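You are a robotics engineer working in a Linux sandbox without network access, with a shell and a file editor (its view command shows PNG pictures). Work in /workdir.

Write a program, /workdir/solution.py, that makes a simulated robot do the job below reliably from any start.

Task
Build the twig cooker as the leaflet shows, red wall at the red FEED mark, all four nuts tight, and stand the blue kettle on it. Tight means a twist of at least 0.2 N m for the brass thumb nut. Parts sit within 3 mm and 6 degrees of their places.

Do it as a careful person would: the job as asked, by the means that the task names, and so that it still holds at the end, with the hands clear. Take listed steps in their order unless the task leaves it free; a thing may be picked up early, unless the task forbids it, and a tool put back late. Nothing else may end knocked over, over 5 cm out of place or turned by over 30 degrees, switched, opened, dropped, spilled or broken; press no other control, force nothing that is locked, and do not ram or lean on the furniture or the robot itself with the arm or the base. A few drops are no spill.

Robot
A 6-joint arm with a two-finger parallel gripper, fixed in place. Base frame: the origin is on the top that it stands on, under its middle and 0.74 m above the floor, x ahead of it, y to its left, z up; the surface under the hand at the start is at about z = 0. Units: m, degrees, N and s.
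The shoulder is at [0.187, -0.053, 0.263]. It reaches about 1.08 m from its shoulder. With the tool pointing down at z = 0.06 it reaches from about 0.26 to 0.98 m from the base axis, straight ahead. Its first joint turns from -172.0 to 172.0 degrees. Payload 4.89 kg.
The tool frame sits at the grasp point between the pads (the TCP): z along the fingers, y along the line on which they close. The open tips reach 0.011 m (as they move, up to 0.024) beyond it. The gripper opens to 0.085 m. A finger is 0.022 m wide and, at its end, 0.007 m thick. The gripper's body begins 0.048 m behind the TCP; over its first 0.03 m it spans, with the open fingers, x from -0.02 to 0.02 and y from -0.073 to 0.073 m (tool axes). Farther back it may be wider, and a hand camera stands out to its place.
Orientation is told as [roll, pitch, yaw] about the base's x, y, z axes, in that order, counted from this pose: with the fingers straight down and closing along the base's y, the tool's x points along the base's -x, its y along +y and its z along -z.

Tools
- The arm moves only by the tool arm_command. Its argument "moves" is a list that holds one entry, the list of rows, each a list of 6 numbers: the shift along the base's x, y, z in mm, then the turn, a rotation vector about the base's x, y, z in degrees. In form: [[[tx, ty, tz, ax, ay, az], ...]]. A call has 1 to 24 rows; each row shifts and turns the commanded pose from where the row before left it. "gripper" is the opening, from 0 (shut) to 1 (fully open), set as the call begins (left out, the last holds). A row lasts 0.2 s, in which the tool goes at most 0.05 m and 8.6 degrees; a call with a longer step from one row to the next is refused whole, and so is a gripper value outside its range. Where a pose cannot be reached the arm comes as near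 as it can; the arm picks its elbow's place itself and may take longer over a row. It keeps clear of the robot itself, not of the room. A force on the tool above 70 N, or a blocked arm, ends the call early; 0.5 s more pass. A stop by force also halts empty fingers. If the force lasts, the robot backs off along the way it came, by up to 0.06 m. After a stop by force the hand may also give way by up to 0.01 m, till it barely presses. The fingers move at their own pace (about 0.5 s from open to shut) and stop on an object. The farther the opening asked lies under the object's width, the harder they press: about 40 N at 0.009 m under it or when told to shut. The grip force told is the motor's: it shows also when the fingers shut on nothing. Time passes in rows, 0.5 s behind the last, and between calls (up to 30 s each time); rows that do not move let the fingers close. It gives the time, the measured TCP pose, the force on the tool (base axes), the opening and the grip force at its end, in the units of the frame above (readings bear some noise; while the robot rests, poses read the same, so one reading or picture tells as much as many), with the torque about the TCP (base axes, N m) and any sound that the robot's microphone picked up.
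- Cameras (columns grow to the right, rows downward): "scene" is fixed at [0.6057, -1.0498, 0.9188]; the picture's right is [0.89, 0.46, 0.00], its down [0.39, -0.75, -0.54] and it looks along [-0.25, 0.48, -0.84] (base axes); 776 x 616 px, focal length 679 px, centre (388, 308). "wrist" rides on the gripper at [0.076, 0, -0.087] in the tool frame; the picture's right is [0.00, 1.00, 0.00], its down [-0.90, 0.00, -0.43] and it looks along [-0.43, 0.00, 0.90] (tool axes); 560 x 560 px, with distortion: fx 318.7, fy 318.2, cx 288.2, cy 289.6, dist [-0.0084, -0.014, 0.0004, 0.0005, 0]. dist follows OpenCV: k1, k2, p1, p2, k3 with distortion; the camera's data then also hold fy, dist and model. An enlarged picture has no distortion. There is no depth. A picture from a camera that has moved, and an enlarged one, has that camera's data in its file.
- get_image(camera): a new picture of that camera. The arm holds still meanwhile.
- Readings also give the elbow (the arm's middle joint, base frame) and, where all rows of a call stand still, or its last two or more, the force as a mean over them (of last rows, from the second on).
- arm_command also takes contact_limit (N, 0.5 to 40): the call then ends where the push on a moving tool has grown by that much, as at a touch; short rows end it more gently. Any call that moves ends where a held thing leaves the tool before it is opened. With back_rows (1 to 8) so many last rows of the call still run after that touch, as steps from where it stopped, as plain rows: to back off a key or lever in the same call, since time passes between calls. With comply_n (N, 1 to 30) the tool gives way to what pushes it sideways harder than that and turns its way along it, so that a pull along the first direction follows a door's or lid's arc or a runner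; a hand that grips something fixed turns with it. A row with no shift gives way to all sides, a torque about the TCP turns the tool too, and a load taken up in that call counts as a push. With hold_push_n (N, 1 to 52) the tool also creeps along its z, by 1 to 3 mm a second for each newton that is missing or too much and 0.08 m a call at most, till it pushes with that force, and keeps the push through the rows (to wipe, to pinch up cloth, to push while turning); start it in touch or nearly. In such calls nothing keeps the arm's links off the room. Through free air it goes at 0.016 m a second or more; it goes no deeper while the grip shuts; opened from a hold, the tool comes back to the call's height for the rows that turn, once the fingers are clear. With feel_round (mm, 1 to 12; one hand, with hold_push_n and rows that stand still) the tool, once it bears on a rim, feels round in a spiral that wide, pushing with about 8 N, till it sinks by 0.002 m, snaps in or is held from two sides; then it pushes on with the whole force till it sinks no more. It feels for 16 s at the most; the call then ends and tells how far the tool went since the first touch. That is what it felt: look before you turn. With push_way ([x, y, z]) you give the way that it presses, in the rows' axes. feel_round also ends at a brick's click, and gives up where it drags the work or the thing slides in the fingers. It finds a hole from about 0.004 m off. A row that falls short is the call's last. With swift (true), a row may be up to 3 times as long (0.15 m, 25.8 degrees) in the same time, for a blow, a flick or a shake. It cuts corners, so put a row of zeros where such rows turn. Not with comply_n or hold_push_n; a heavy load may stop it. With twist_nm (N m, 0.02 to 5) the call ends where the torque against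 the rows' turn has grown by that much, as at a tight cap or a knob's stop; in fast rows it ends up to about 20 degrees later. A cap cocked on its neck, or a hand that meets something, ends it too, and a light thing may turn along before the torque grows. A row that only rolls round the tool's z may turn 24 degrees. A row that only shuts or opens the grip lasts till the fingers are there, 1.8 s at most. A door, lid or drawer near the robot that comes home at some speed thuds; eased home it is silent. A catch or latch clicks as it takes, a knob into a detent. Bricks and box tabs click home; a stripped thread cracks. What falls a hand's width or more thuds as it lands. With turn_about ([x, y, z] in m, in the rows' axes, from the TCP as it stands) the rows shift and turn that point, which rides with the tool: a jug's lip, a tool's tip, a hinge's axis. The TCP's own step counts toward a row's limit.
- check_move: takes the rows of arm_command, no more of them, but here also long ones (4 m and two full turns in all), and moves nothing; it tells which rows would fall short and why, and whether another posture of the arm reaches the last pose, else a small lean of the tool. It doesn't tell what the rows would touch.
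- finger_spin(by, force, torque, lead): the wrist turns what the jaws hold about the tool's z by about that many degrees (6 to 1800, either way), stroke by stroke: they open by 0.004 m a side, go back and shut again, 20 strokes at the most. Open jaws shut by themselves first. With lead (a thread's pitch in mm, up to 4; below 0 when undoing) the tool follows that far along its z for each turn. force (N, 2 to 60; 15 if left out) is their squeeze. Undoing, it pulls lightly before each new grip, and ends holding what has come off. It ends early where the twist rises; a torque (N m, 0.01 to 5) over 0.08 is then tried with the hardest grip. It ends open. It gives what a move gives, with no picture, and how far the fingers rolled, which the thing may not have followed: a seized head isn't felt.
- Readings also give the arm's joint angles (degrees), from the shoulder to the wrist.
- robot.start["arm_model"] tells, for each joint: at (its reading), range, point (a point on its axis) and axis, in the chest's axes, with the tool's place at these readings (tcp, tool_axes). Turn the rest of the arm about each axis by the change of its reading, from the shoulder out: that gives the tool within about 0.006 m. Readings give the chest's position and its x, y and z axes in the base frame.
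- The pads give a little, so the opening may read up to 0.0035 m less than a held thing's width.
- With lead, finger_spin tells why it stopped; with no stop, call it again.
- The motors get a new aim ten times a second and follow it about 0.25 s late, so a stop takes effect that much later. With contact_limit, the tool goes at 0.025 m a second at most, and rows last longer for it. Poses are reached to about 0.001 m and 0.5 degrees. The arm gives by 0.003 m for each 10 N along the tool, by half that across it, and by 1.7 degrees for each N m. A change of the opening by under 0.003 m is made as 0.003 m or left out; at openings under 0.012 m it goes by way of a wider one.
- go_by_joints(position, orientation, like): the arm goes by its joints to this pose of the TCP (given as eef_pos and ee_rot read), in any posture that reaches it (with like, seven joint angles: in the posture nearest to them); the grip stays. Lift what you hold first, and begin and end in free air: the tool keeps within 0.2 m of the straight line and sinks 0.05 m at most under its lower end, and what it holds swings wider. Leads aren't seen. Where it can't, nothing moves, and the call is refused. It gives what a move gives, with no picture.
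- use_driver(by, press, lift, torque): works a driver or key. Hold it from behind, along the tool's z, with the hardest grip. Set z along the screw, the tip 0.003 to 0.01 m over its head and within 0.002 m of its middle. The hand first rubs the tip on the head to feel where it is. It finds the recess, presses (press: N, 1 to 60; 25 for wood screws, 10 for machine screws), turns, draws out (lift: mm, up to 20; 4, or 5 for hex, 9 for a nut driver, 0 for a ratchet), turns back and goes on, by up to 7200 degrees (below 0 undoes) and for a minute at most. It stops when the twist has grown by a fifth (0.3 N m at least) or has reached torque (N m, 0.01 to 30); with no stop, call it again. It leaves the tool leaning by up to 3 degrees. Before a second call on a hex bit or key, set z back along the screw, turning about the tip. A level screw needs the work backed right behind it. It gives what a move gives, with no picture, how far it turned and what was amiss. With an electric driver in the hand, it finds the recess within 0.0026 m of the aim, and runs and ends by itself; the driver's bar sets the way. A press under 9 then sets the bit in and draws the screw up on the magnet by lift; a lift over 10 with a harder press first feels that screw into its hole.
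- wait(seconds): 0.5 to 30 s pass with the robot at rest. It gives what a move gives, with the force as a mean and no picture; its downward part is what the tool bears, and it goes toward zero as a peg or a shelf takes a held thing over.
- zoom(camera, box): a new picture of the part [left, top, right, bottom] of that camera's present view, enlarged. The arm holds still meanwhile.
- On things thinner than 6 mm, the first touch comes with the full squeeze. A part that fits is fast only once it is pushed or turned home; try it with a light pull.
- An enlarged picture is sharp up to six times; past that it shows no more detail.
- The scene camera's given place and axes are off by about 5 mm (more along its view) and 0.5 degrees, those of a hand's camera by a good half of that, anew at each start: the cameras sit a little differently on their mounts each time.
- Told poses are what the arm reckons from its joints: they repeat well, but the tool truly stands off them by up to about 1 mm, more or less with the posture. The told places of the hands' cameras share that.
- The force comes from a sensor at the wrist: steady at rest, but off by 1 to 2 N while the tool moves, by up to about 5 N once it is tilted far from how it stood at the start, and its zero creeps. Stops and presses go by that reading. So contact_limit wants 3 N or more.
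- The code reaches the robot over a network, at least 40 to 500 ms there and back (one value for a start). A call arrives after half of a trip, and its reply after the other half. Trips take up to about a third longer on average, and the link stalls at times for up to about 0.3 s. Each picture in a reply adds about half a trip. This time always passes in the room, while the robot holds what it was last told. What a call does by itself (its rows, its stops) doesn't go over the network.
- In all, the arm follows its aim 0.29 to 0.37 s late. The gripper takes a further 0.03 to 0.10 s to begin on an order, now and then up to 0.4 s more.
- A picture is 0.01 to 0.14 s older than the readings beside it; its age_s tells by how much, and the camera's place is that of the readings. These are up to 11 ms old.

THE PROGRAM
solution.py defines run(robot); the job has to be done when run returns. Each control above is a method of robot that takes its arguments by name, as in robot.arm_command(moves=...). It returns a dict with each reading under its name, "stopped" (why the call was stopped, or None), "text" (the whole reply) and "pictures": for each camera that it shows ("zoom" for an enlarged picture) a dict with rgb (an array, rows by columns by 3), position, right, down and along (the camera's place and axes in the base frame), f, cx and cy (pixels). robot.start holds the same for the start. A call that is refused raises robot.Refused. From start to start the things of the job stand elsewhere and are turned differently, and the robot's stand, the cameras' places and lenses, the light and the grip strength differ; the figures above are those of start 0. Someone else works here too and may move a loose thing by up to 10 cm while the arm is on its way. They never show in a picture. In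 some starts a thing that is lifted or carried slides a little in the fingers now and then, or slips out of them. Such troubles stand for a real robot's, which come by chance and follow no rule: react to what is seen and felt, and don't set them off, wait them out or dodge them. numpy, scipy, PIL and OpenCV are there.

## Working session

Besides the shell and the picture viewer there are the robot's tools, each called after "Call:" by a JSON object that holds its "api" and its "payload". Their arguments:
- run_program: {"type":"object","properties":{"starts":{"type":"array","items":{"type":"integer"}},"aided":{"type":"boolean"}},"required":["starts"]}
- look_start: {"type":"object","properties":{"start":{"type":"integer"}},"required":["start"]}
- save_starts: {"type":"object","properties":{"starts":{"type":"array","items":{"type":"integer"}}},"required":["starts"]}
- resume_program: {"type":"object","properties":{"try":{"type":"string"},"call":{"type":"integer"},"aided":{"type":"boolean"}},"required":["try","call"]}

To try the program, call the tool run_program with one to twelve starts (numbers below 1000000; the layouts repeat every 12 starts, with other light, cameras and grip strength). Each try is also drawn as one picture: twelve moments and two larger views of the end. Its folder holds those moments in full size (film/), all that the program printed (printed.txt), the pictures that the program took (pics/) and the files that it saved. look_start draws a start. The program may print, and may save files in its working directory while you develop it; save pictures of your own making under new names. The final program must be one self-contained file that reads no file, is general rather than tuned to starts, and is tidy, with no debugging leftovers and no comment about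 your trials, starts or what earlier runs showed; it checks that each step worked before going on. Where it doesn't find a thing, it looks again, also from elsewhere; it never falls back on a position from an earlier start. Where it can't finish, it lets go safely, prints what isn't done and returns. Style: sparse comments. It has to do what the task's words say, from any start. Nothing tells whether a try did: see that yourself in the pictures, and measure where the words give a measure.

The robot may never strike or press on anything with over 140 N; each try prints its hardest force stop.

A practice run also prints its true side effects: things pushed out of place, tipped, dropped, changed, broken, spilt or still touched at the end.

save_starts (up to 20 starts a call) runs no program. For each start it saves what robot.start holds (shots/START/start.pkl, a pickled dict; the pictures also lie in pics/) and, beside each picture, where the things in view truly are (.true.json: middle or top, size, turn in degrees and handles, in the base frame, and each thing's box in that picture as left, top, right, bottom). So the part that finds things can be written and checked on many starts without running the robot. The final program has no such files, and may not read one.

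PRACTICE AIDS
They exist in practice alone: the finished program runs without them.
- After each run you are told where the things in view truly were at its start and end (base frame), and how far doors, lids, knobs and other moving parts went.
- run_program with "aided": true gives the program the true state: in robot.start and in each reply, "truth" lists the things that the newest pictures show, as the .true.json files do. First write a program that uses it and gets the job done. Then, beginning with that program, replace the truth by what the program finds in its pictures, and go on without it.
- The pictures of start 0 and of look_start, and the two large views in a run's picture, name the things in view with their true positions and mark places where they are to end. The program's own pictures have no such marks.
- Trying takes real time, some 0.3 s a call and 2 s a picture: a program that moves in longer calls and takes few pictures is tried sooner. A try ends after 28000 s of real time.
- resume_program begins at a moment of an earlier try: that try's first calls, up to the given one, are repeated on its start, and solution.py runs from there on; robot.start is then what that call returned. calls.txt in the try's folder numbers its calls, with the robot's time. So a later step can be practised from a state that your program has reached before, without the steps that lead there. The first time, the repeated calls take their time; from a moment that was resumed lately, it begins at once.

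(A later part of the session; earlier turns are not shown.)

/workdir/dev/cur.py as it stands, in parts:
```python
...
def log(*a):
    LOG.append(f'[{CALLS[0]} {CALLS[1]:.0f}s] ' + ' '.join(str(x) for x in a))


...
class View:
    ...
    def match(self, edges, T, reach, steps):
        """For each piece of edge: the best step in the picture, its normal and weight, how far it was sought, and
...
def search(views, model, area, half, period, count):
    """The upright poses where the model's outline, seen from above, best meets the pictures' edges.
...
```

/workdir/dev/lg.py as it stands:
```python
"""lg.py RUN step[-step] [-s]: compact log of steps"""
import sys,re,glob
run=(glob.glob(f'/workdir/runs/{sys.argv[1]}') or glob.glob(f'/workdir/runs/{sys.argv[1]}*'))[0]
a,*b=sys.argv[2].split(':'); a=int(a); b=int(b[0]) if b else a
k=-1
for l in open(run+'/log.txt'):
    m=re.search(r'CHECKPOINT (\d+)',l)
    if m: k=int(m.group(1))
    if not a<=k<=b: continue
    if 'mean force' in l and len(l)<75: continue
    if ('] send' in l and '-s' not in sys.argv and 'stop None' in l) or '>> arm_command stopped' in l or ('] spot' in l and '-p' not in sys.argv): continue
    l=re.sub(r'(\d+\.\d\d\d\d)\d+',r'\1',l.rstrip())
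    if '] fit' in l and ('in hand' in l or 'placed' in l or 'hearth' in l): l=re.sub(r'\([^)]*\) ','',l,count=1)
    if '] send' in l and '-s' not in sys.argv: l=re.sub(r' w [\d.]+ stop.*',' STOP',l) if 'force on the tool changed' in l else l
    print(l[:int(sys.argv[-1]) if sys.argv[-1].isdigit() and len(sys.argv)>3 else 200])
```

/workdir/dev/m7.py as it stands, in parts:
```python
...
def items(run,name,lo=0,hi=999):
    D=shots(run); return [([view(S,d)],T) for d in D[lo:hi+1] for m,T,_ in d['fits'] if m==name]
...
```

```bash
cd /workdir && grep -n TROUBLE runs/012_start24/log.txt | cut -c1-120; python dev/lg.py 012_start24 0:1 | cut -c1-170 | head -60
```

```text
188:[118 208s] TROUBLE the post sits badly
260:[172 300s] TROUBLE the grate is not where it was
332:[228 390s] TROUBLE the vented wall sits badly
370:[253 437s] TROUBLE the vented wall does not go in
805:[593 1064s] TROUBLE this is the other bar
[23 38s] CHECKPOINT 0
[23 38s] plan post 2.54 (2.21 -0.00 92.69 | 180.00 16.00 -0.00) (-65.00 65.00 12.00 | 0.00 0.00 0.00) (-79.5498, 0.7618, 38.4732) (-89.1774, 0.4171, 5.3865) 0.0197 0.0087
[25 48s] fit post_edges (314.42 -879.13 11.63 | 0.00 -0.00 61.33) 1.0 shot 10  TRUE [0.6 1.1 0.4] tilt 0
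[27 52s] fit post_edges (313.97 -879.31 11.28 | 0.00 0.00 61.67) 1.0 shot 11  TRUE [1.  1.3 0.7] tilt 0
[29 54s] fit post_edges (313.76 -880.23 11.06 | 0.00 -0.00 61.69) 1.0 shot 12  TRUE [1.2 2.2 0.9] tilt 0
[30 56s] hold vs nominal (-1.58 1.00 1.13 | 0.15 -0.10 -0.18) grip 37.7 0.0199
[32 58s] fit held_post_edges 1.0 shot 13 in hand (0.10 0.59 0.87 | 0.34 0.10 0.12) TRUE [2.1 2.3 1. ] tilt 0
[35 64s] fit hearth_edges 1.0 shot 14 hearth (-0.27 0.18 0.06 | -0.00 0.00 0.08)
[36 64s] fit held_post_edges 1.0 shot 15 in hand (-0.50 -0.65 0.03 | 0.00 0.15 0.05) TRUE [1.  2.5 1.2] tilt 0
[39 69s] lined up 3 [ 0.0275 -0.1153 -0.0107] [-0.081  -0.1277 -0.2951]
[40 69s] fit held_post_edges 1.0 shot 16 in hand (-0.16 0.48 0.28 | -0.06 0.12 -0.12) TRUE [1.2 2.9 1. ] tilt 0
[44 82s] send 13 {'contact_limit': 6} [ 0.1963 -0.574   0.1046] F [ 0.1 -0.6  0.5] M [0.12, -0.01, 0.0] STOP
[44 82s] bottom (-65.58 63.97 11.18 | 0.11 -0.19 0.33)
[47 85s] fit held_post_edges 0.91 shot 17 placed (0.02 -0.53 -1.22 | 0.02 -0.01 0.38) TRUE [1.3 1.8 1. ] tilt 0
[47 85s] CHECKPOINT 1
[47 85s] plan post 4.7 (0.00 3.00 92.42 | 180.00 22.00 90.00) (65.00 65.00 12.00 | 0.00 0.00 -90.00) (-89.1215, 0.7841, -58.9359) (-86.8362, 0.2714, 7.2925) 0.0352 0.0087
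[49 88s] fit post_edges (290.09 -923.05 11.37 | 0.00 0.00 61.49) 1.0 shot 18  TRUE [1.9 1.1 0.6] tilt 0
[51 92s] fit post_edges (291.08 -923.59 10.99 | 0.00 0.00 61.46) 1.0 shot 19  TRUE [0.9 1.6 1. ] tilt 0
[53 94s] fit post_edges (291.51 -923.71 10.87 | 0.00 -0.00 61.61) 1.0 shot 20  TRUE [0.5 1.7 1.1] tilt 0
[54 96s] hold vs nominal (-0.68 0.97 0.17 | -0.25 -0.20 -0.38) grip 37.9 0.0199
[56 98s] fit held_post_edges 1.0 shot 21 in hand (0.70 -1.09 -0.29 | -0.31 0.12 0.20) TRUE [0.3 1.6 0.6] tilt 0
[59 104s] fit hearth_edges 0.94 shot 22 hearth (0.04 -0.07 0.09 | 0.00 0.00 -0.12)
[60 104s] fit held_post_edges 1.0 shot 23 in hand (-0.90 0.69 0.49 | -0.15 0.14 -0.25) TRUE [0.5 3.  0.8] tilt 0
[61 106s] lined up 1 [-0.1566  0.1199 -0.393 ] [0.0364 0.2762 0.0201]
[62 106s] fit held_post_edges 0.97 shot 24 in hand (0.33 0.60 -0.32 | 0.02 -0.02 -0.13) TRUE [0.4 2.8 0.2] tilt 0
[66 120s] send 13 {'contact_limit': 6} [ 0.2071 -0.4445  0.1034] F [-0.6 -1.5  1. ] M [0.14, -0.08, 0.02] STOP
[66 120s] bottom (64.68 63.64 11.17 | -0.13 -0.30 -89.87)
[69 123s] fit held_post_edges 0.94 shot 25 placed (0.40 -0.30 -0.82 | -0.50 0.02 -0.04) TRUE [0.5 2.  0.6] tilt 0
```

```bash
cd /workdir && sed -n 165,200p runs/012_start24/log.txt | grep -v "mean force\|>> arm" | cut -c1-230 | head -26; echo; python dev/lg.py 012_start24 6 | cut -c1-170 | head -70
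```

```text
[100 177s] hold vs nominal (-0.24 -1.07 -0.05 | 0.16 -0.10 0.07) grip 37.9 0.0199
[101 180s] send 8 {} [ 0.3541 -0.9533  0.1426] F [ 0.5 -2.  -1.4] M [0.24, 0.06, -0.12] w 0.0199 stop None
[102 180s] fit held_post_edges (351.78 -957.71 51.36 | 0.28 -0.39 61.88) 1.0 shot 37 in hand (0.06 0.47 0.36 | 0.39 0.19 -0.09) TRUE [2.2 2.1 0.6] tilt 0
[103 182s] send 6 {} [ 0.3544 -0.9527  0.2508] F [ 0.6 -1.7 -1.7] M [0.18, 0.08, -0.13] w 0.0199 stop None
[104 185s] send 13 {} [ 0.3302 -0.5887  0.2513] F [ 2.  -2.4 -0.5] M [0.34, 0.25, -0.23] w 0.0199 stop None
[105 185s] fit hearth_edges (265.61 -518.01 0.20 | 0.05 0.03 85.14) 1.0 shot 38 hearth (0.42 -0.39 -0.20 | 0.00 0.00 -0.03)
[106 185s] fit held_post_edges (324.98 -588.84 159.71 | 0.21 0.54 -4.81) 0.95 shot 39 in hand (1.27 0.44 -0.49 | -0.09 -0.33 -0.11) TRUE [1.6 1.1 0.3] tilt 1
[107 187s] send 4 {} [ 0.3293 -0.5879  0.2252] F [ 1.9 -1.8 -0.5] M [0.28, 0.23, -0.15] w 0.0199 stop None
[108 189s] send 4 {} [ 0.3292 -0.5876  0.2268] F [ 1.7 -1.8 -0.3] M [0.28, 0.21, -0.16] w 0.0199 stop None
[109 190s] send 4 {} [ 0.3298 -0.5874  0.2259] F [ 1.9 -1.8 -0.2] M [0.27, 0.2, -0.15] w 0.0199 stop None
[110 192s] send 4 {} [ 0.3296 -0.5875  0.2251] F [ 1.9 -1.9  0.1] M [0.28, 0.17, -0.17] w 0.0199 stop None
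[110 192s] lined up 4 [-0.0981 -0.1136  0.691 ] [ 0.0614 -0.096   0.0919]
[111 192s] fit held_post_edges (324.94 -588.56 134.35 | -0.48 0.34 -4.62) 0.95 shot 40 in hand (-0.31 -0.23 -0.85 | -0.51 -0.20 -0.02) TRUE [ 0.7  1.2 -0.3] tilt 0
[112 196s] send 17 {'contact_limit': 4} [ 0.3292 -0.5876  0.2122] F [ 1.7 -1.7  0. ] M [0.28, 0.16, -0.16] w 0.0199 stop None
[113 202s] send 24 {'contact_limit': 8} [ 0.3292 -0.5875  0.1185] F [ 1.8 -1.6  0. ] M [0.28, 0.17, -0.15] w 0.0199 stop None
[114 203s] send 3 {'contact_limit': 8} [ 0.3293 -0.5876  0.1067] F [ 1.5 -1.7  0.2] M [0.26, 0.12, -0.17] w 0.0199 stop None
[115 205s] send 12 {'contact_limit': 6} [ 0.3293 -0.5875  0.1029] F [ 1.7 -1.3  1.1] M [0.29, 0.17, -0.16] w 0.0199 stop stopped in row 8: the force on the tool changed by as much as was asked; the commanded pose now lies on the r
[115 205s] bottom (-65.31 -64.79 11.98 | -0.45 0.29 -89.66)
[116 206s] send 2 {'gripper': 0.4235294117647059} [ 0.3293 -0.5875  0.1028] F [ 1.7 -1.9  1.2] M [0.28, 0.09, -0.18] w 0.0364 stop None
[117 208s] send 5 {} [ 0.3295 -0.5876  0.185 ] F [ 2.  -1.7  0.2] M [0.26, 0.24, -0.15] w 0.0364 stop None
[118 208s] fit held_post_edges (322.22 -588.05 10.61 | 0.01 0.94 -4.79) 0.94 shot 41 placed (-2.67 0.01 -1.57 | 0.04 0.88 0.08) TRUE [3.  1.1 1.4] tilt 0
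[118 208s] TROUBLE the post sits badly
[119 209s] send 2 {} [ 0.3295 -0.5875  0.205 ] F [ 1.7 -1.8  0.1] M [0.29, 0.22, -0.17] w 0.0364 stop None
[120 209s] truth [('grooved post', [0.326, -0.587, 0.062], -5.0, 0), ('grooved post', [0.337, -0.457, 0.062], 85.0, 0), ('grooved post', [0.207, -0.446, 0.062], -5.0, 0), ('grooved post', [0.197, -0.576, 0.062], 86.0, 0), ('feed w
[120 209s] plan post 7.01 (0.00 0.00 93.00 | 180.00 0.00 180.00) (-65.00 -65.00 12.00 | 0.00 0.00 180.00) (-77.50621342384814, 0.5389940207127658, -72.71877182959567) (-77.71628373317469, 0.5377164393934928, 17.14738246602744) 0.0
[121 215s] send 24 {'gripper': 0.4235294117647059} [ 0.3244 -0.5878  0.1911] F [-0.3 -0.4 -0.4] M [0.05, -0.06, 0.01] w 0.0364 stop None

[205 354s] CHECKPOINT 6
[205 354s] plan vented wall 0.07 (0.00 0.00 95.00 | 180.00 0.00 -0.00) (0.00 65.00 12.00 | 0.00 0.00 0.00) (-86.2983, 0.6323, 8.2457) (-89.2045, 0.4233, 5.6192) 0.0180 0.
[207 356s] fit wall_edges (240.79 -716.65 9.91 | 0.00 -0.00 85.41) 1.0 shot 74  TRUE [2.2 1.7 0.6] tilt 1
[209 360s] fit wall_edges (240.78 -716.75 9.89 | 0.00 -0.00 85.41) 0.95 shot 75  TRUE [2.2 1.8 0.6] tilt 1
[211 362s] fit wall_edges (240.88 -716.91 9.80 | 0.00 -0.00 85.41) 0.93 shot 76  TRUE [2.1 1.9 0.7] tilt 1
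[212 363s] hold vs nominal (0.07 -0.32 -0.40 | 0.50 -0.20 0.09) grip 32.0 0.002
[214 366s] fit held_wall_edges 1.0 shot 77 in hand (-0.17 -0.16 2.10 | -0.09 -0.05 -0.05) TRUE [0.8 2.1 2.6] tilt 0
[218 371s] fit hearth_edges 0.9 shot 78 hearth (0.06 0.19 0.02 | -0.00 -0.00 0.00)
[219 371s] fit held_wall_edges 0.85 shot 79 in hand (-0.40 0.20 2.81 | 0.04 0.01 0.11) TRUE [1.5 2.3 6. ] tilt 1
[221 374s] lined up 2 [-0.0659 -0.1188  0.3892] [-0.0853  0.0111 -0.266 ]
[222 374s] fit held_wall_edges 0.84 shot 80 in hand (-0.32 -0.65 0.39 | -0.04 -0.00 -0.01) TRUE [0.9 2.8 6.2] tilt 0
[225 387s] send 12 {'contact_limit': 6} [ 0.201  -0.5119  0.1065] F [ 0.1 -0.3 -1.8] M [0.04, 0.0, 0.0] STOP
[225 387s] bottom (-0.28 65.31 6.12 | -0.04 -0.08 0.27)
[228 390s] fit wall_edges 0.98 shot 81 placed (1.63 -0.13 11.71 | 0.01 0.16 0.26) TRUE [  1.    0.9 -11.3] tilt 0
[228 390s] TROUBLE the vented wall sits badly
[230 391s] truth [('feed wall', [0.393, -0.727, 0.06], 86.0, 0), ('vented wall', [0.343, -0.723, 0.06], 86.0, 0), ('vented wall', [0.294, -0.719, 0.06], 86.0, 0), ('vente
[230 391s] plan vented wall 0.05 (0.00 0.00 95.00 | 180.00 0.00 -0.00) (0.00 65.00 12.00 | 0.00 0.00 0.00) (-89.1727, 0.4232, 5.3904) (-89.2247, 0.4232, 5.5958) 0.0348 0.
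[232 392s] fit wall_edges (201.06 -508.37 23.91 | 0.07 0.19 85.41) 0.87 shot 83  TRUE [  0.9  -1.8 -11.4] tilt 0
[234 395s] fit wall_edges (201.40 -508.90 23.92 | 0.07 0.19 85.39) 0.76 shot 84  TRUE [  0.5  -1.3 -11.4] tilt 0
[236 397s] fit wall_edges (201.55 -508.61 23.92 | 0.07 0.19 85.40) 0.68 shot 85  TRUE [  0.4  -1.5 -11.4] tilt 0
[237 399s] hold vs nominal (-0.00 0.08 0.18 | 0.07 0.21 0.10) grip 32.1 0.002
[239 401s] fit held_wall_edges 0.86 shot 86 in hand (0.66 0.10 9.24 | -0.76 0.03 0.03) TRUE [-0.4 -2.6 -2.3] tilt 0
[243 405s] fit hearth_edges 0.87 shot 87 hearth (0.08 0.15 0.10 | 0.00 -0.00 -0.04)
[244 405s] fit held_wall_edges 0.81 shot 88 in hand (-0.12 0.03 0.23 | 0.28 -0.00 0.03) TRUE [ 0.  -2.5 -2.8] tilt 1
[246 408s] lined up 2 [-0.2326  0.164  -0.0457] [ 0.0563  0.1309 -0.2923]
[247 408s] fit held_wall_edges 0.74 shot 89 in hand (-0.22 -0.00 0.64 | -0.01 -0.01 -0.05) TRUE [ 0.4 -2.2 -2.1] tilt 0
[248 410s] send 16 {'contact_limit': 4} [ 0.2006 -0.5131  0.2185] F [0.2 0.4 0.2] M [0.07, 0.02, -0.01] STOP
[248 410s] bottom (-0.12 64.76 113.21 | -0.15 0.05 0.34)
[249 410s] fit held_wall_edges 0.76 shot 90 in hand (0.12 0.04 -0.82 | 0.13 0.01 0.02) TRUE [ 0.3 -2.6 -2.7] tilt 0
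[250 421s]    >> arm_command mean force: [0.25, 1.1, 4.25] | the tool went since the first touch: [-0.0037, 0.0049, -0.0017] | stopped in row 3: it sank and bears again, 
[250 421s] send 3 {'hold_push_n': 6, 'feel_round': 3, 'push_way': [0, 0, -1]} [ 0.1968 -0.508   0.2166] F [ 0.1 -0.6 -1.8] M [0.1, 0.02, -0.02] w 0.002 stop stopped in ro
[250 421s] bottom (1.91 68.34 112.16 | -0.42 1.65 2.71)
[251 422s] send 24 {'contact_limit': 8} [ 0.1969 -0.5077  0.2151] F [-0.2 -0.2 -1.9] M [0.02, -0.03, -0.02] STOP
[251 422s] bottom (2.04 68.07 110.66 | -0.52 1.75 2.71)
[252 422s] fit held_wall_edges 0.78 shot 91 in hand (-0.13 0.01 -0.38 | -0.08 -0.00 0.01) TRUE [ 0.6 -2.2 -2.7] tilt 2
[253 437s]    >> arm_command mean force: [0.05, 1.19, 1.32] | the tool went since the first touch: [-0.0039, 0.0023, -0.0807]
[253 437s] bottom (4.01 71.69 30.34 | -0.80 1.65 6.60)
[253 437s] TROUBLE the vented wall does not go in
[255 441s] truth [('feed wall', [0.393, -0.727, 0.06], 86.0, 0), ('vented wall', [0.343, -0.723, 0.06], 86.0, 0), ('vented wall', [0.294, -0.719, 0.06], 86.0, 0), ('vente
[258 443s] fit hearth_edges 0.87 shot 93 hearth (-0.06 0.03 0.11 | -0.00 -0.00 0.05)
[259 443s] fit held_wall_edges 0.7 shot 94 in hand (-0.06 0.16 -0.39 | 0.11 -0.00 0.02) TRUE [ 0.5 -2.8 -3.4] tilt 1
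[266 453s] lined up 7 [-0.0227  0.2798  0.4037] [-0.1513  0.0004 -0.1321]
[267 453s] fit held_wall_edges 0.79 shot 95 in hand (0.50 -0.81 9.77 | -0.31 -0.05 0.06) TRUE [ 1.   0.5 13.4] tilt 3
[272 461s] lined up 5 [-0.1519  0.0272 -0.2454] [-0.1292 -0.2973 -0.0698]
[273 461s] fit held_wall_edges 0.82 shot 96 in hand (0.46 0.33 -2.77 | -0.02 0.05 -0.02) TRUE [ 0.7  0.3 10.2] tilt 3
[275 468s] send 22 {'contact_limit': 8} [ 0.2018 -0.5139  0.2083] F [ 0.1  0.3 -0.7] M [0.04, -0.01, 0.0] STOP
[275 468s] bottom (0.60 64.60 97.51 | 0.28 -0.16 0.09)
[276 468s] fit held_wall_edges 0.8 shot 97 in hand (0.35 0.04 -2.79 | 0.16 0.04 -0.02) TRUE [ 0.8 -0.2  7.9] tilt 3
[277 477s]    >> arm_command mean force: [0.0, -0.2, -0.61] | the tool went since the first touch: [-0.0002, -0.0005, -0.0754]
[277 477s] bottom (3.01 64.31 24.36 | 0.05 -1.20 0.01)
[279 482s] send 13 {'contact_limit': 6} [ 0.2017 -0.5145  0.1134] F [-0.1 -1.4 -1.8] M [0.07, -0.03, -0.01] STOP
[279 482s] bottom (2.34 64.04 5.46 | 0.05 -1.20 0.01)
[282 485s] fit wall_edges 1.0 shot 98 placed (0.17 -0.28 -0.15 | 0.02 -0.01 0.05) TRUE [1.2 1.5 0.4] tilt 0
```

```bash
cd /workdir && cat > dev/sm.py <<'E'
"""sm.py RUNPREFIX: one line a try"""
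import sys,glob,re
for run in sorted(glob.glob(f'/workdir/runs/{sys.argv[1]}_start*'),key=lambda r:int(r.split('start')[-1])):
    k=-1; ev=[]; t=0
    for l in open(run+'/log.txt'):
        m=re.search(r'CHECKPOINT (\d+)',l)
        if m: k=int(m.group(1))
        m=re.match(r'\[\d+ (\d+)s',l)
        if m: t=m.group(1)
        if '] send' in l and 'feel_round' in l: ev.append(f'{k}:feel')
        if 'TROUBLE' in l and 'other bar' not in l: ev.append(f'{k}:'+l.split('TROUBLE ')[1].strip().replace('the ','')[:44])
        if 'NOTE' in l: ev.append(f'{k}:'+l.split('NOTE ')[1].strip()[:30])
        if 'Traceback' in l: ev.append('CRASH')
    out=[]
    for e in ev:
        if out and out[-1][0]==e: out[-1][1]+=1
        else: out.append([e,1])
    print(run.split('start')[-1],f'k={k} t={t}','; '.join(e+(f' x{n}' if n>1 else '') for e,n in out))
E
python dev/sm.py 012; python dev/lg.py 012_start31 11:14 | grep -B6 -A4 TROUBLE | cut -c1-220 | head -40; grep -h "near_plate_edges.*in hand" runs/012*/log.txt | sed 's/.*edges ([^)]*)//' | awk 'NR%3==1' | cut -c1-110
```

```text
24 k=18 t=1171 3:post sits badly; 5:grate is not where it was; 6:vented wall sits badly; 6:feel x2; 6:vented wall does not go in; 6:feel; 14:feel
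25 k=18 t=1296 12:feel
26 k=-1 t=5 CRASH
27 k=17 t=1104 11:nut is not where it was; 14:feel; 17:hearth is not where it was x6; CRASH
28 k=18 t=1078 3:stopped in row 8: held thing left tool; comm; 11:feel; 12:feel; 13:feel
29 k=17 t=1320 11:feel; 12:feel; 17:hearth is not where it was x6; CRASH
30 k=10 t=860 4:ash pan is not where it was; 5:arm did not get to [ 0.417 -0.127  0.196]: s; 10:fingers missed top plate x6; CRASH
31 k=17 t=1288 5:grate is not where it was; 11:arm did not get to [ 0.369 -0.398  0.028]: s x2; 11:feel; 13:feel; 17:hearth is not where it was x6; CRASH
32 k=18 t=1128 13:feel
33 k=18 t=1175 0:arm did not get to [ 0.204 -0.86   0.253]: s; 13:feel
34 k=18 t=1102 12:nut is not where it was; 12:feel; 13:feel
35 k=18 t=1104 8:vented wall is not where it was
[343 668s] CHECKPOINT 11
[343 668s] plan nut 23.36 (0.00 0.00 29.00 | 180.00 0.00 -0.00) (-65.00 65.00 114.50 | 0.00 0.00 0.00) (-67.6931, 0.3857, 20.5749) (-84.2375, 0.5374, -0.9140) 0.0017 0.0066
[345 672s] fit nut_edges (368.35 -398.18 -0.64 | -0.00 -0.00 91.73) 0.81 shot 106  TRUE [ 127.7 -213.8    0.6] tilt 0
[348 680s] fit nut_edges (368.74 -398.38 -0.71 | -0.00 -0.00 91.73) 0.92 shot 107  TRUE [ 127.3 -213.6    0.7] tilt 0
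[349 683s] send 9 {'contact_limit': 6} [ 0.3689 -0.3985  0.031 ] F [-0.7 -0.7  1.9] M [-0.02, -0.12, 0.03] STOP
[349 683s] TROUBLE the arm did not get to [ 0.369 -0.398  0.028]: stopped in row 9: the force on the tool changed by as much as was asked; the commanded pose now lies on the row's line, as far along a
[351 687s] truth [('pot bar', [0.428, -0.713, 0.022], 98.0, 180), ('brass thumb nut', [0.496, -0.612, 0.009], 85.0, 0)]
[351 687s] plan nut 23.13 (0.00 0.00 29.00 | 180.00 0.00 -0.00) (-65.00 65.00 114.50 | 0.00 0.00 0.00) (-67.6433, 0.3859, 20.6247) (-84.2375, 0.5374, -0.9140) 0.0018 0.0066
[353 690s] fit nut_edges (368.45 -398.42 -0.72 | -0.00 -0.00 91.73) 0.88 shot 109  TRUE [ 127.6 -213.6    0.7] tilt 0
[356 697s] fit nut_edges (368.55 -398.28 -0.83 | -0.00 -0.00 91.73) 0.92 shot 110  TRUE [ 127.5 -213.7    0.8] tilt 0
[357 701s] send 9 {'contact_limit': 6} [ 0.3684 -0.3991  0.0315] F [ 0.2 -0.8  2.4] M [-0.05, -0.04, 0.05] STOP
[357 701s] TROUBLE the arm did not get to [ 0.369 -0.398  0.028]: stopped in row 9: the force on the tool changed by as much as was asked; the commanded pose now lies on the row's line, as far along a
[359 705s] truth [('pot bar', [0.428, -0.713, 0.022], 98.0, 180), ('brass thumb nut', [0.496, -0.612, 0.009], 85.0, 0)]
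[359 705s] plan nut 22.93 (0.00 0.00 29.00 | 180.00 0.00 -0.00) (-65.00 65.00 114.50 | 0.00 0.00 0.00) (-67.6599, 0.3857, 20.6079) (-84.2375, 0.5374, -0.9140) 0.0019 0.0066
[361 707s] fit nut_edges (368.35 -398.46 -0.79 | -0.00 -0.00 91.73) 0.85 shot 112  TRUE [ 127.6 -213.5    0.8] tilt 0
[364 715s] fit nut_edges (368.46 -398.28 -0.91 | -0.00 -0.00 91.73) 0.92 shot 113  TRUE [ 127.5 -213.7    0.9] tilt 0
 0.92 shot 130 in hand (0.05 0.35 0.56 | -0.37 -0.01 -0.38) TRUE [0.7 1.2 0.2] tilt 1
 0.98 shot 94 in hand (0.26 0.02 -0.19 | -0.51 -0.41 0.18) TRUE [ 0.2  0.6 -0.5] tilt 1
 0.98 shot 95 in hand (-0.40 -0.10 -0.61 | -0.85 0.44 0.84) TRUE [0.6 1.1 0.3] tilt 1
 0.96 shot 102 in hand (0.58 1.77 -0.45 | -0.34 -0.03 -0.76) TRUE [-1.2 -0.9 -1. ] tilt 1
 0.95 shot 94 in hand (-0.36 -0.14 0.06 | 0.41 0.08 -0.45) TRUE [-1.   0.4 -0.7] tilt 1
 0.92 shot 101 in hand (0.36 0.85 0.60 | -0.37 -0.39 0.68) TRUE [-0.2 -0.5  0.4] tilt 1
 0.94 shot 94 in hand (-0.29 -0.27 -0.53 | -0.80 0.13 0.57) TRUE [0.2 0.3 0.4] tilt 1
 0.93 shot 102 in hand (0.25 0.22 0.35 | -0.64 -0.12 -0.60) TRUE [-0.3  1.   0.3] tilt 1
 0.93 shot 93 in hand (-0.15 0.23 -0.42 | -0.41 0.22 0.17) TRUE [0.7 0.1 0.7] tilt 1
 0.95 shot 100 in hand (0.14 1.42 0.60 | -0.45 -0.03 0.07) TRUE [-0.1 -1.1 -0.5] tilt 0
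```

```bash
cd /workdir && python dev/ov.py 012_start31 106 107 108 -n; python dev/lg.py 012_start31 11 -s | sed -n 20,34p | cut -c1-170; grep -h "plan " runs/012*/log.txt | awk '{ $1="";$2=""; print }' | sed 's/([^)]*)//g' | awk '{c=$(NF-2); if (c>8) print}' | sort | uniq -c | sort -k3 | head -40
```

```text
[358 705s] send 16 {} [ 0.3679 -0.3982  0.1815] F [-0.3  0.4 -0.1] M [-0.06, -0.06, -0.01] w 0.0408 stop None
[359 705s] truth [('pot bar', [0.428, -0.713, 0.022], 98.0, 180), ('brass thumb nut', [0.496, -0.612, 0.009], 85.0, 0)]
[359 705s] plan nut 22.93 (0.00 0.00 29.00 | 180.00 0.00 -0.00) (-65.00 65.00 114.50 | 0.00 0.00 0.00) (-67.6599, 0.3857, 20.6079) (-84.2375, 0.5374, -0.9140) 0.0019 0.00
[360 707s] send 1 {'gripper': 0.4823} [ 0.369  -0.3985  0.1821] F [-0.3  0.2  0.6] M [-0.03, -0.04, 0.0] w 0.0408 stop None
[361 707s] fit nut_edges (368.35 -398.46 -0.79 | -0.00 -0.00 91.73) 0.85 shot 112  TRUE [ 127.6 -213.5    0.8] tilt 0
[362 713s] send 24 {'contact_limit': 6} [ 0.3688 -0.3984  0.0692] F [-0.4  0.4  0.5] M [-0.06, -0.07, 0.02] w 0.0408 stop None
[363 715s] send 3 {'contact_limit': 6} [ 0.3687 -0.3985  0.0571] F [-0.2  0.4  0.6] M [-0.07, -0.03, 0.02] w 0.0408 stop None
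[364 715s] fit nut_edges (368.46 -398.28 -0.91 | -0.00 -0.00 91.73) 0.92 shot 113  TRUE [ 127.5 -213.7    0.9] tilt 0
[365 718s] send 8 {'contact_limit': 6} [ 0.3691 -0.3994  0.0308] F [-1.1  0.3  5.9] M [-0.34, -0.1, 0.0] w 0.0408 stop None
[366 718s] fit nut_edges (368.41 -398.62 -1.17 | -0.00 -0.00 91.73) 0.96 shot 114  TRUE [ 127.6 -213.4    1.2] tilt 0
[367 720s] send 2 {'gripper': 0.0} [ 0.3689 -0.3997  0.0306] F [-0.8  0.5  7.3] M [-0.4, -0.11, -0.06] w 0.0249 stop None
[367 720s] hold vs nominal (1.12 -0.47 2.76 | 0.20 0.60 -0.33) grip 39.6 0.0249
[368 722s] send 8 {} [ 0.3683 -0.3986  0.0684] F [-0.1  0.4 -0.6] M [-0.08, -0.04, -0.01] w 0.0249 stop None
[369 722s] fit nut_edges 0.96 shot 115 in hand (-0.68 -0.06 3.52 | -0.07 0.11 -0.00) TRUE [ 127.7 -214.2  -35.9] tilt 0
[370 725s] send 6 {} [ 0.3686 -0.3984  0.1922] F [-0.5 -0.1 -0.4] M [0.0, -0.08, 0.0] w 0.0249 stop None
      1   plan bar with its notch down 8.75     0.060556878699642075 0.003807100158367549
      1   plan bar with its notch down 8.77     0.028189356848937835 0.0038071001583675768
      1   plan bar with its notch down 8.77     0.06606401783106554 0.003807100158367549
      1   plan bar with its notch down 8.8     0.0631292860946717 0.003807100158367549
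      1   plan bar with its notch down 8.82     0.022982048062318045 0.0038071001583675768
      1   plan bar with its notch down 8.85     0.03427543453657231 0.003807100158367549
      1   plan bar with its notch down 8.87     0.10222044715542702 0.0038071001583675768
      1   plan bar with its notch down 8.91     0.058757044029096886 0.0038071001583675768
      1   plan bar with its notch down 8.92     0.06132307023011045 0.0038071001583676045
      1   plan bar with its notch down 8.99     0.0617163763897766 0.003807100158367549
      1   plan bar with its notch up 13.58     0.016938198308301206 0.0017526438576473125
      1   plan bar with its notch up 8.46     0.014179994009089508 0.0038071001583676045
      1   plan bar with its notch up 8.48     0.0186255869534055 0.0038071001583675768
      1   plan bar with its notch up 8.48     0.018687498193564175 0.0038071001583676045
      1   plan bar with its notch up 8.49     0.018298405199860646 0.0038071001583675768
      1   plan bar with its notch up 8.51     0.018509267996876508 0.0038071001583675212
      1   plan bar with its notch up 8.52     0.018854663211266727 0.0038071001583675768
      1   plan bar with its notch up 8.53     0.018174996273714987 0.0038071001583675212
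      1   plan bar with its notch up 8.53     0.01845447748104677 0.003807100158367549
      1   plan bar with its notch up 8.54     0.018129535901219018 0.0038071001583675768
      1   plan bar with its notch up 8.55     0.018183462442040554 0.003807100158367549
      1   plan bar with its notch up 8.56     0.018476842418752873 0.0038071001583675768
      1   plan bar with its notch up 8.58     0.018271994983783804 0.0038071001583675768
      1   plan bar with its notch up 8.59     0.01869646481400284 0.0038071001583675768
      1   plan bar with its notch up 8.6     0.018200593936742768 0.0038071001583676045
      1   plan bar with its notch up 8.61     0.018664536222642955 0.0038071001583676045
      1   plan bar with its notch up 8.94     0.018253767869794116 0.003807100158367549
      1   plan bar with its notch up 8.95     0.018715948126494714 0.003807100158367549
      1   plan bar with its notch up 8.99     0.01824533120880955 0.003807100158367549
      1   plan bar with its notch up 9.01     0.018747837673930484 0.003807100158367549
      1   plan kettle 8.9     0.02372407978695019 0.06731207307803384
      1   plan nut 17.68     0.004705191716781611 0.006600659583922877
      1   plan nut 22.93     0.0019887369691456297 0.006600659583922863
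      1   plan nut 23.13     0.0018867930719439902 0.006600659583922863
      1   plan nut 23.36     0.0017728906286751805 0.006600659583922863
      1   plan post 11.07     0.02620139704103043 0.009310801398274303
      1   plan post 11.82     0.01157917556692975 0.009310801398274247
      1   plan post 14.85     0.03717127397816235 0.011075797421581011
      1   plan vented wall 8.63     0.007883067451528551 0.028000000000000046
```

View /workdir/v/a.png

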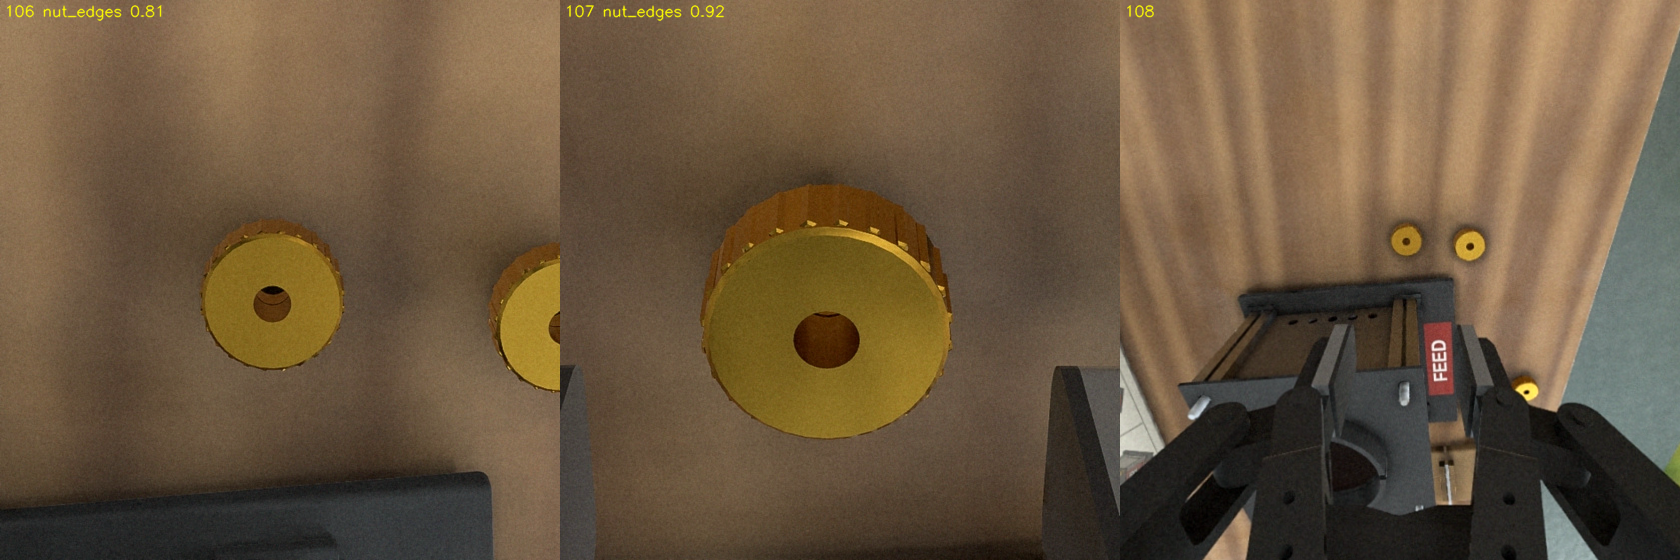

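```bash
cd /workdir && for s in 24 25 27 28 29 31 32 33 34 35; do echo -n "$s grip $(grep -h 'hold vs' runs/012_start$s/log.txt | awk '{print $(NF-1)}' | sed -n 12p): "; grep -h "'twist_nm': 0.\(3\|25\)}\|send 17 {'gripper': 0, 'twist_nm': 0.22}" runs/012_start$s/log.txt | sed -E "s/.*send ([0-9]+).*'twist_nm': ([0-9.]+).*M \[[^,]*, [^,]*, ([^]]*)\].*stop (None|stopped in row [0-9]+).*/\1:\2:M\3:\4/; s/stopped in row /r/" | grep -v "^17:0.22:.*None" | tr '\n' ' '; echo; done; grep -h "first touch" runs/01*/log.txt | sed -E 's/.*first touch: (\[[^]]*\])/\1/' | cut -c1-200 | sort | uniq | head -30; grep -h -A2 "TROUBLE the vented wall is not" runs/012_start35/log.txt | cut -c1-100;  grep -h "truth \[" runs/012_start35/log.txt | head -1 | cut -c1-700; grep "plan\|fit wall\|fit feed\|fit bar" runs/012_start35/log.txt | sed -n 7,40p | grep -v placed | cut -c1-120
```

```text
24 grip 31.1: 17:0.22:M-0.36:r13 17:0.3:M-0.16:r5 17:0.22:M-0.35:r13 17:0.3:M-0.15:r5 17:0.22:M-0.32:r13 17:0.3:M-0.2:r4 17:0.22:M-0.39:r14 17:0.3:M-0.11:r3 
25 grip 35.0: 17:0.22:M-0.14:r13 17:0.3:M-0.2:r6 17:0.22:M-0.21:r13 17:0.3:M-0.15:r5 17:0.22:M-0.12:r13 17:0.3:M-0.08:r6 17:0.22:M-0.37:r14 17:0.3:M-0.16:r9 
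27 grip 25.6: 17:0.22:M-0.14:r14 17:0.3:M-0.13:r10 17:0.22:M-0.09:r13 17:0.3:M-0.16:r6 17:0.22:M-0.26:r13 17:0.3:M-0.17:r4 17:0.22:M-0.19:r13 17:0.3:M-0.1:r5 
28 grip 35.0: 17:0.22:M-0.28:r13 17:0.3:M-0.27:r4 17:0.22:M-0.07:r13 17:0.3:M-0.26:r8 17:0.22:M-0.24:r13 17:0.3:M-0.25:r4 17:0.22:M-0.4:r14 17:0.3:M-0.31:r2 
29 grip 36.2: 17:0.22:M-0.3:r14 17:0.3:M-0.08:r7 17:0.22:M-0.26:r13 17:0.3:M-0.12:r8 17:0.22:M-0.3:r13 17:0.3:M-0.15:r4 17:0.22:M-0.29:r14 17:0.3:M-0.11:r5 
31 grip 39.6: 17:0.22:M-0.31:r13 17:0.3:M-0.19:r4 17:0.22:M-0.28:r13 17:0.3:M-0.1:r3 17:0.22:M-0.36:r13 17:0.3:M-0.17:r4 17:0.22:M-0.34:r13 17:0.3:M-0.15:r4 
32 grip 22.5: 17:0.22:M-0.21:r13 17:0.3:M0.15:None 17:0.25:M-0.12:r10 17:0.22:M-0.16:r13 17:0.3:M0.19:None 17:0.25:M-0.12:r8 17:0.22:M-0.14:r13 17:0.3:M0.15:None 17:0.25:M-0.1:r4 17:0.22:M0.04:r14 17:0.3:M0.1:None 17:0.25:M-0.11:r6 
33 grip 27.6: 17:0.22:M-0.35:r13 17:0.3:M-0.16:r4 17:0.22:M-0.24:r13 17:0.3:M-0.13:r4 17:0.22:M-0.32:r13 17:0.3:M-0.17:r7 17:0.22:M-0.34:r14 17:0.3:M-0.16:r9 
34 grip 37.8: 17:0.22:M-0.39:r13 17:0.3:M-0.29:r4 17:0.22:M-0.37:r13 17:0.3:M-0.27:r4 17:0.22:M-0.31:r13 17:0.3:M-0.29:r3 17:0.22:M-0.12:r13 17:0.3:M-0.29:r7 
35 grip 39.0: 17:0.22:M-0.09:r13 17:0.3:M-0.19:r7 17:0.22:M-0.32:r13 17:0.3:M-0.2:r4 17:0.22:M-0.33:r13 17:0.3:M-0.16:r4 17:0.22:M-0.38:r14 17:0.3:M-0.14:r7 
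[-0.0001, -0.0002, -0.0059] | stopped in row 3: it sank and bears again, or is held from two sides; the commanded pose is now the measured one
[-0.0001, 0.0001, -0.0002] | stopped in row 3: it sank and bears again, or is held from two sides; the commanded pose is now the measured one
[-0.0002, -0.0001, -0.0002] | stopped in row 3: it sank and bears again, or is held from two sides; the commanded pose is now the measured one
[-0.0002, -0.0001, -0.0065] | stopped in row 3: it sank and bears again, or is held from two sides; the commanded pose is now the measured one
[-0.0002, -0.0005, -0.0754]
[-0.0002, 0.0, -0.0005] | stopped in row 3: it sank and bears again, or is held from two sides; the commanded pose is now the measured one
[-0.0003, -0.0003, -0.006] | stopped in row 3: it sank and bears again, or is held from two sides; the commanded pose is now the measured one
[-0.0003, -0.0005, -0.0069] | stopped in row 3: it sank and bears again, or is held from two sides; the commanded pose is now the measured one
[-0.0011, 0.0006, -0.0077] | stopped in row 3: it sank and bears again, or is held from two sides; the commanded pose is now the measured one
[-0.0037, 0.0049, -0.0017] | stopped in row 3: it sank and bears again, or is held from two sides; the commanded pose is now the measured one
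[-0.0039, 0.0023, -0.0807]
[0.0, -0.0001, -0.0001] | stopped in row 3: it sank and bears again, or is held from two sides; the commanded pose is now the measured one
[0.0001, -0.0001, -0.0001] | stopped in row 3: it sank and bears again, or is held from two sides; the commanded pose is now the measured one
[0.0001, -0.0001, -0.0003] | stopped in row 3: it sank and bears again, or is held from two sides; the commanded pose is now the measured one
[0.0001, -0.0004, -0.0068] | stopped in row 3: it sank and bears again, or is held from two sides; the commanded pose is now the measured one
[0.0002, -0.0002, -0.0067] | stopped in row 3: it sank and bears again, or is held from two sides; the commanded pose is now the measured one
[0.0002, 0.0001, -0.0002] | stopped in row 3: it sank and bears again, or is held from two sides; the commanded pose is now the measured one
[0.0008, -0.0006, -0.0071] | stopped in row 3: it sank and bears again, or is held from two sides; the commanded pose is now the measured one
[237 426s] TROUBLE the vented wall is not where it was
[238 427s] send 2 {} [ 0.3416 -0.7352  0.2035] F [ 0.1  0.9 -0.1] M [-0.13, 0.01, 0.0] w 0.0179 stop
[239 427s] truth [('feed wall', [0.344, -0.736, 0.06], 94.0, 0), ('vented wall', [0.323, -0.576, 0.0
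[239 427s] truth [('feed wall', [0.344, -0.736, 0.06], 94.0, 0), ('vented wall', [0.323, -0.576, 0.062], 25.0, 0), ('vented wall', [0.236, -0.545, 0.062], 115.0, 0), ('vented wall', [0.194, -0.748, 0.06], 94.0, 0), ('pot bar', [0.394, -0.732, 0.022], 94.0, 180)]
[185 337s] plan vented wall 0.11 (0.00 0.00 95.00 | 180.00 0.00 -0.00) (0.00 65.00 12.00 | 0.00 0.00 0.00) (-86.28270012
[187 340s] fit wall_edges (242.91 -743.23 10.48 | 0.00 0.00 94.62) 1.0 shot 58  TRUE [ 1.1 -0.8  0. ] tilt 1
[189 344s] fit wall_edges (243.03 -743.37 10.55 | 0.00 0.00 94.59) 1.0 shot 59  TRUE [ 1.  -0.6 -0.1] tilt 1
[191 346s] fit wall_edges (243.00 -743.34 10.61 | 0.00 0.00 94.57) 1.0 shot 60  TRUE [ 1.  -0.7 -0.1] tilt 1
[212 382s] plan vented wall 0.4 (0.00 0.00 95.00 | 180.00 0.00 -0.00) (-65.00 0.00 12.00 | 0.00 0.00 -90.00) (-82.502588
[214 385s] fit wall_edges (292.66 -739.22 10.53 | 0.00 0.00 94.60) 1.0 shot 66  TRUE [ 0.3 -0.8 -0. ] tilt 1
[216 389s] fit wall_edges (292.71 -739.56 10.68 | 0.00 0.00 94.53) 1.0 shot 67  TRUE [ 0.3 -0.4 -0.2] tilt 1
[218 391s] fit wall_edges (292.76 -739.42 10.80 | 0.00 0.00 94.58) 0.93 shot 68  TRUE [ 0.2 -0.6 -0.3] tilt 1
[235 422s] plan vented wall 8.63 (0.00 0.00 95.00 | 180.00 0.00 -0.00) (65.00 0.00 12.00 | 0.00 0.00 -90.00) (-78.783029
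[237 426s] fit wall_edges (343.23 -735.57 10.20 | 0.00 0.00 93.90) 0.3 shot 74  TRUE [ 0.8 -0.4  0.3] tilt 0
[248 442s] plan vented wall 0.39 (0.00 0.00 95.00 | 180.00 0.00 -0.00) (65.00 0.00 12.00 | 0.00 0.00 -90.00) (-89.959052
[250 446s] fit wall_edges (194.88 -747.21 10.46 | 0.00 0.00 94.64) 1.0 shot 80  TRUE [-0.9 -0.8  0. ] tilt 0
[252 450s] fit wall_edges (194.95 -747.31 10.66 | 0.00 0.00 94.65) 0.93 shot 81  TRUE [-0.9 -0.7 -0.2] tilt 0
[254 452s] fit wall_edges (194.94 -747.29 10.74 | 0.00 0.00 94.59) 1.0 shot 82  TRUE [-0.9 -0.7 -0.2] tilt 0
[272 485s] plan feed wall 0.07 (0.00 0.00 95.00 | 180.00 0.00 -0.00) (0.00 -65.00 12.00 | 0.00 0.00 0.00) (-78.783789114
[274 488s] fit feed_wall_edges (344.35 -735.24 10.68 | -0.00 -0.00 94.59) 0.91 shot 89  TRUE [-0.4 -0.8 -0.2] tilt 0
[276 492s] fit feed_wall_edges (344.24 -735.30 10.69 | -0.00 -0.00 94.63) 1.0 shot 90  TRUE [-0.2 -0.7 -0.2] tilt 0
[278 494s] fit feed_wall_edges (344.24 -735.24 10.73 | -0.00 -0.00 94.56) 0.91 shot 91  TRUE [-0.2 -0.8 -0.2] tilt 0
[294 523s] plan top plate 0.33 (30.97 -30.97 29.00 | 180.00 0.00 45.00) (0.00 0.00 112.00 | 0.00 0.00 -90.00) (-71.63775
[317 562s] plan nut 2.82 (0.00 0.00 29.00 | 180.00 0.00 15.00) (-65.00 65.00 114.50 | 0.00 0.00 -30.00) (-55.83728624782
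[365 671s] plan nut 2.95 (0.00 0.00 29.00 | 180.00 0.00 -0.00) (65.00 65.00 114.50 | 0.00 0.00 0.00) (-62.24313433305084
[413 776s] plan nut 2.87 (0.00 0.00 29.00 | 180.00 0.00 15.00) (65.00 -65.00 114.50 | 0.00 0.00 -30.00) (-61.69213465697
[461 881s] plan nut 2.85 (0.00 0.00 29.00 | 180.00 0.00 -0.00) (-65.00 -65.00 114.50 | 0.00 0.00 0.00) (-65.035568479738
[507 982s] plan bar with its notch up 8.51 (0.00 0.00 36.00 | 180.00 0.00 -0.00) (0.00 0.00 122.50 | 0.00 0.00 0.00) (-7
[509 986s] fit bar_edges (394.38 -731.56 10.16 | 0.00 -0.00 94.60) 1.0 shot 165  TRUE [-0.4 -0.4 -0.2] tilt 180
[511 987s] plan bar with its notch up 8.53 (0.00 0.00 36.00 | 180.00 0.00 -0.00) (0.00 0.00 122.50 | 0.00 0.00 0.00) (-7
[513 989s] fit bar_edges (444.22 -727.50 10.25 | 0.00 0.00 94.59) 1.0 shot 167  TRUE [-0.2 -0.5 -0.3] tilt 0
[515 994s] fit bar_edges (444.08 -727.63 10.28 | 0.00 0.00 94.58) 1.0 shot 168  TRUE [-0.1 -0.4 -0.3] tilt 0
[517 997s] fit bar_edges (444.16 -727.59 10.43 | 0.00 0.00 94.64) 1.0 shot 169  TRUE [-0.2 -0.4 -0.4] tilt 0
```

```bash
cd /workdir && cat > dev/sh.py <<'E'
"""sh.py RUNPREFIX...: lowest shares by kind of look"""
import sys,glob,re,collections,numpy as np
D=collections.defaultdict(list)
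for pre in sys.argv[1:]:
  for run in glob.glob(f'/workdir/runs/{pre}_start*'):
    n=0
    for l in open(run+'/log.txt'):
        if '] plan' in l: n=0
        m=re.search(r'\] fit (\w+) \([^)]*\) ([\d.]+) shot (\d+) (in hand|placed|hearth)?',l)
        if m:
            kind=m.group(4)
            if not kind: n+=1; kind=f'look{min(n,3)}'
            D[m.group(1).replace('_edges',''),kind].append((float(m.group(2)),run.split('start')[-1]+'/'+m.group(3)))
by=collections.defaultdict(list)
for (m,k),v in sorted(D.items()):
    v.sort(); by[m].append(f'{k}: med {np.median([a for a,_ in v]):.2f} '+' '.join(f'{a:.2f}' +(f'@{b}' if a<0.65 else '') for a,b in v[:3]))
for m,v in by.items(): print(m,'|',' | '.join(v))
E
python dev/sh.py 012
```

```text
bar | look1: med 1.00 1.00 1.00 1.00 | look2: med 1.00 0.95 1.00 1.00 | look3: med 1.00 0.89 0.95 0.98 | placed: med 1.00 0.93 0.95 0.95
closed | hearth: med 0.90 0.17@31/200 0.18@31/196 0.24@27/190
feed_wall | look1: med 1.00 0.91 0.95 1.00 | look2: med 0.98 0.80 0.82 0.89 | look3: med 1.00 0.75 0.86 0.91 | placed: med 1.00 0.75 0.82 0.84
grate | in hand: med 0.96 0.94 0.95 0.95 | look1: med 0.99 0.96 0.96 0.97 | look2: med 0.97 0.07@24/60 0.13@31/52 0.96 | look3: med 0.95 0.93 0.93 0.94 | placed: med 1.00 0.99 0.99 0.99
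hearth | hearth: med 0.91 0.75 0.76 0.77 | look1: med 0.95 0.93 0.94 0.95
held_bar | in hand: med 0.97 0.79 0.85 0.85
held_post | in hand: med 0.96 0.60@33/13 0.86 0.87 | placed: med 0.94 0.85 0.88 0.89
held_wall | in hand: med 0.95 0.70 0.74 0.76
kettle | in hand: med 0.83 0.73 0.75 0.75 | look1: med 0.85 0.76 0.77 0.84 | look2: med 0.82 0.72 0.72 0.73 | look3: med 0.83 0.73 0.73 0.79 | placed: med 0.88 0.84 0.86 0.87
near_plate | in hand: med 0.87 0.80 0.81 0.82 | placed: med 0.84 0.82 0.83 0.83
nut | in hand: med 1.00 0.96 0.96 0.96 | look1: med 0.96 0.81 0.85 0.85 | look2: med 1.00 0.00@27/101 0.00@34/114 0.84 | look3: med 1.00 0.88 0.96 1.00 | placed: med 1.00 0.88 0.96 0.96
pan | look1: med 1.00 1.00 1.00 1.00 | look2: med 1.00 0.00@30/43 0.92 1.00 | look3: med 1.00 0.96 0.97 0.97
pan_rim | in hand: med 0.89 0.81 0.81 0.82 | placed: med 0.89 0.85 0.88 0.89
plate | look1: med 1.00 0.99 1.00 1.00 | look2: med 0.97 0.92 0.94 0.95 | look3: med 0.81 0.71 0.75 0.76
post | look1: med 1.00 0.92 0.96 0.96 | look2: med 0.92 0.79 0.79 0.79 | look3: med 1.00 0.71 0.79 0.83
rod | hearth: med 1.00 1.00 1.00 1.00
wall | look1: med 1.00 0.30@35/74 0.87 0.98 | look2: med 1.00 0.76 0.91 0.91 | look3: med 0.95 0.68 0.86 0.86 | placed: med 1.00 0.95 0.98 1.00
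```

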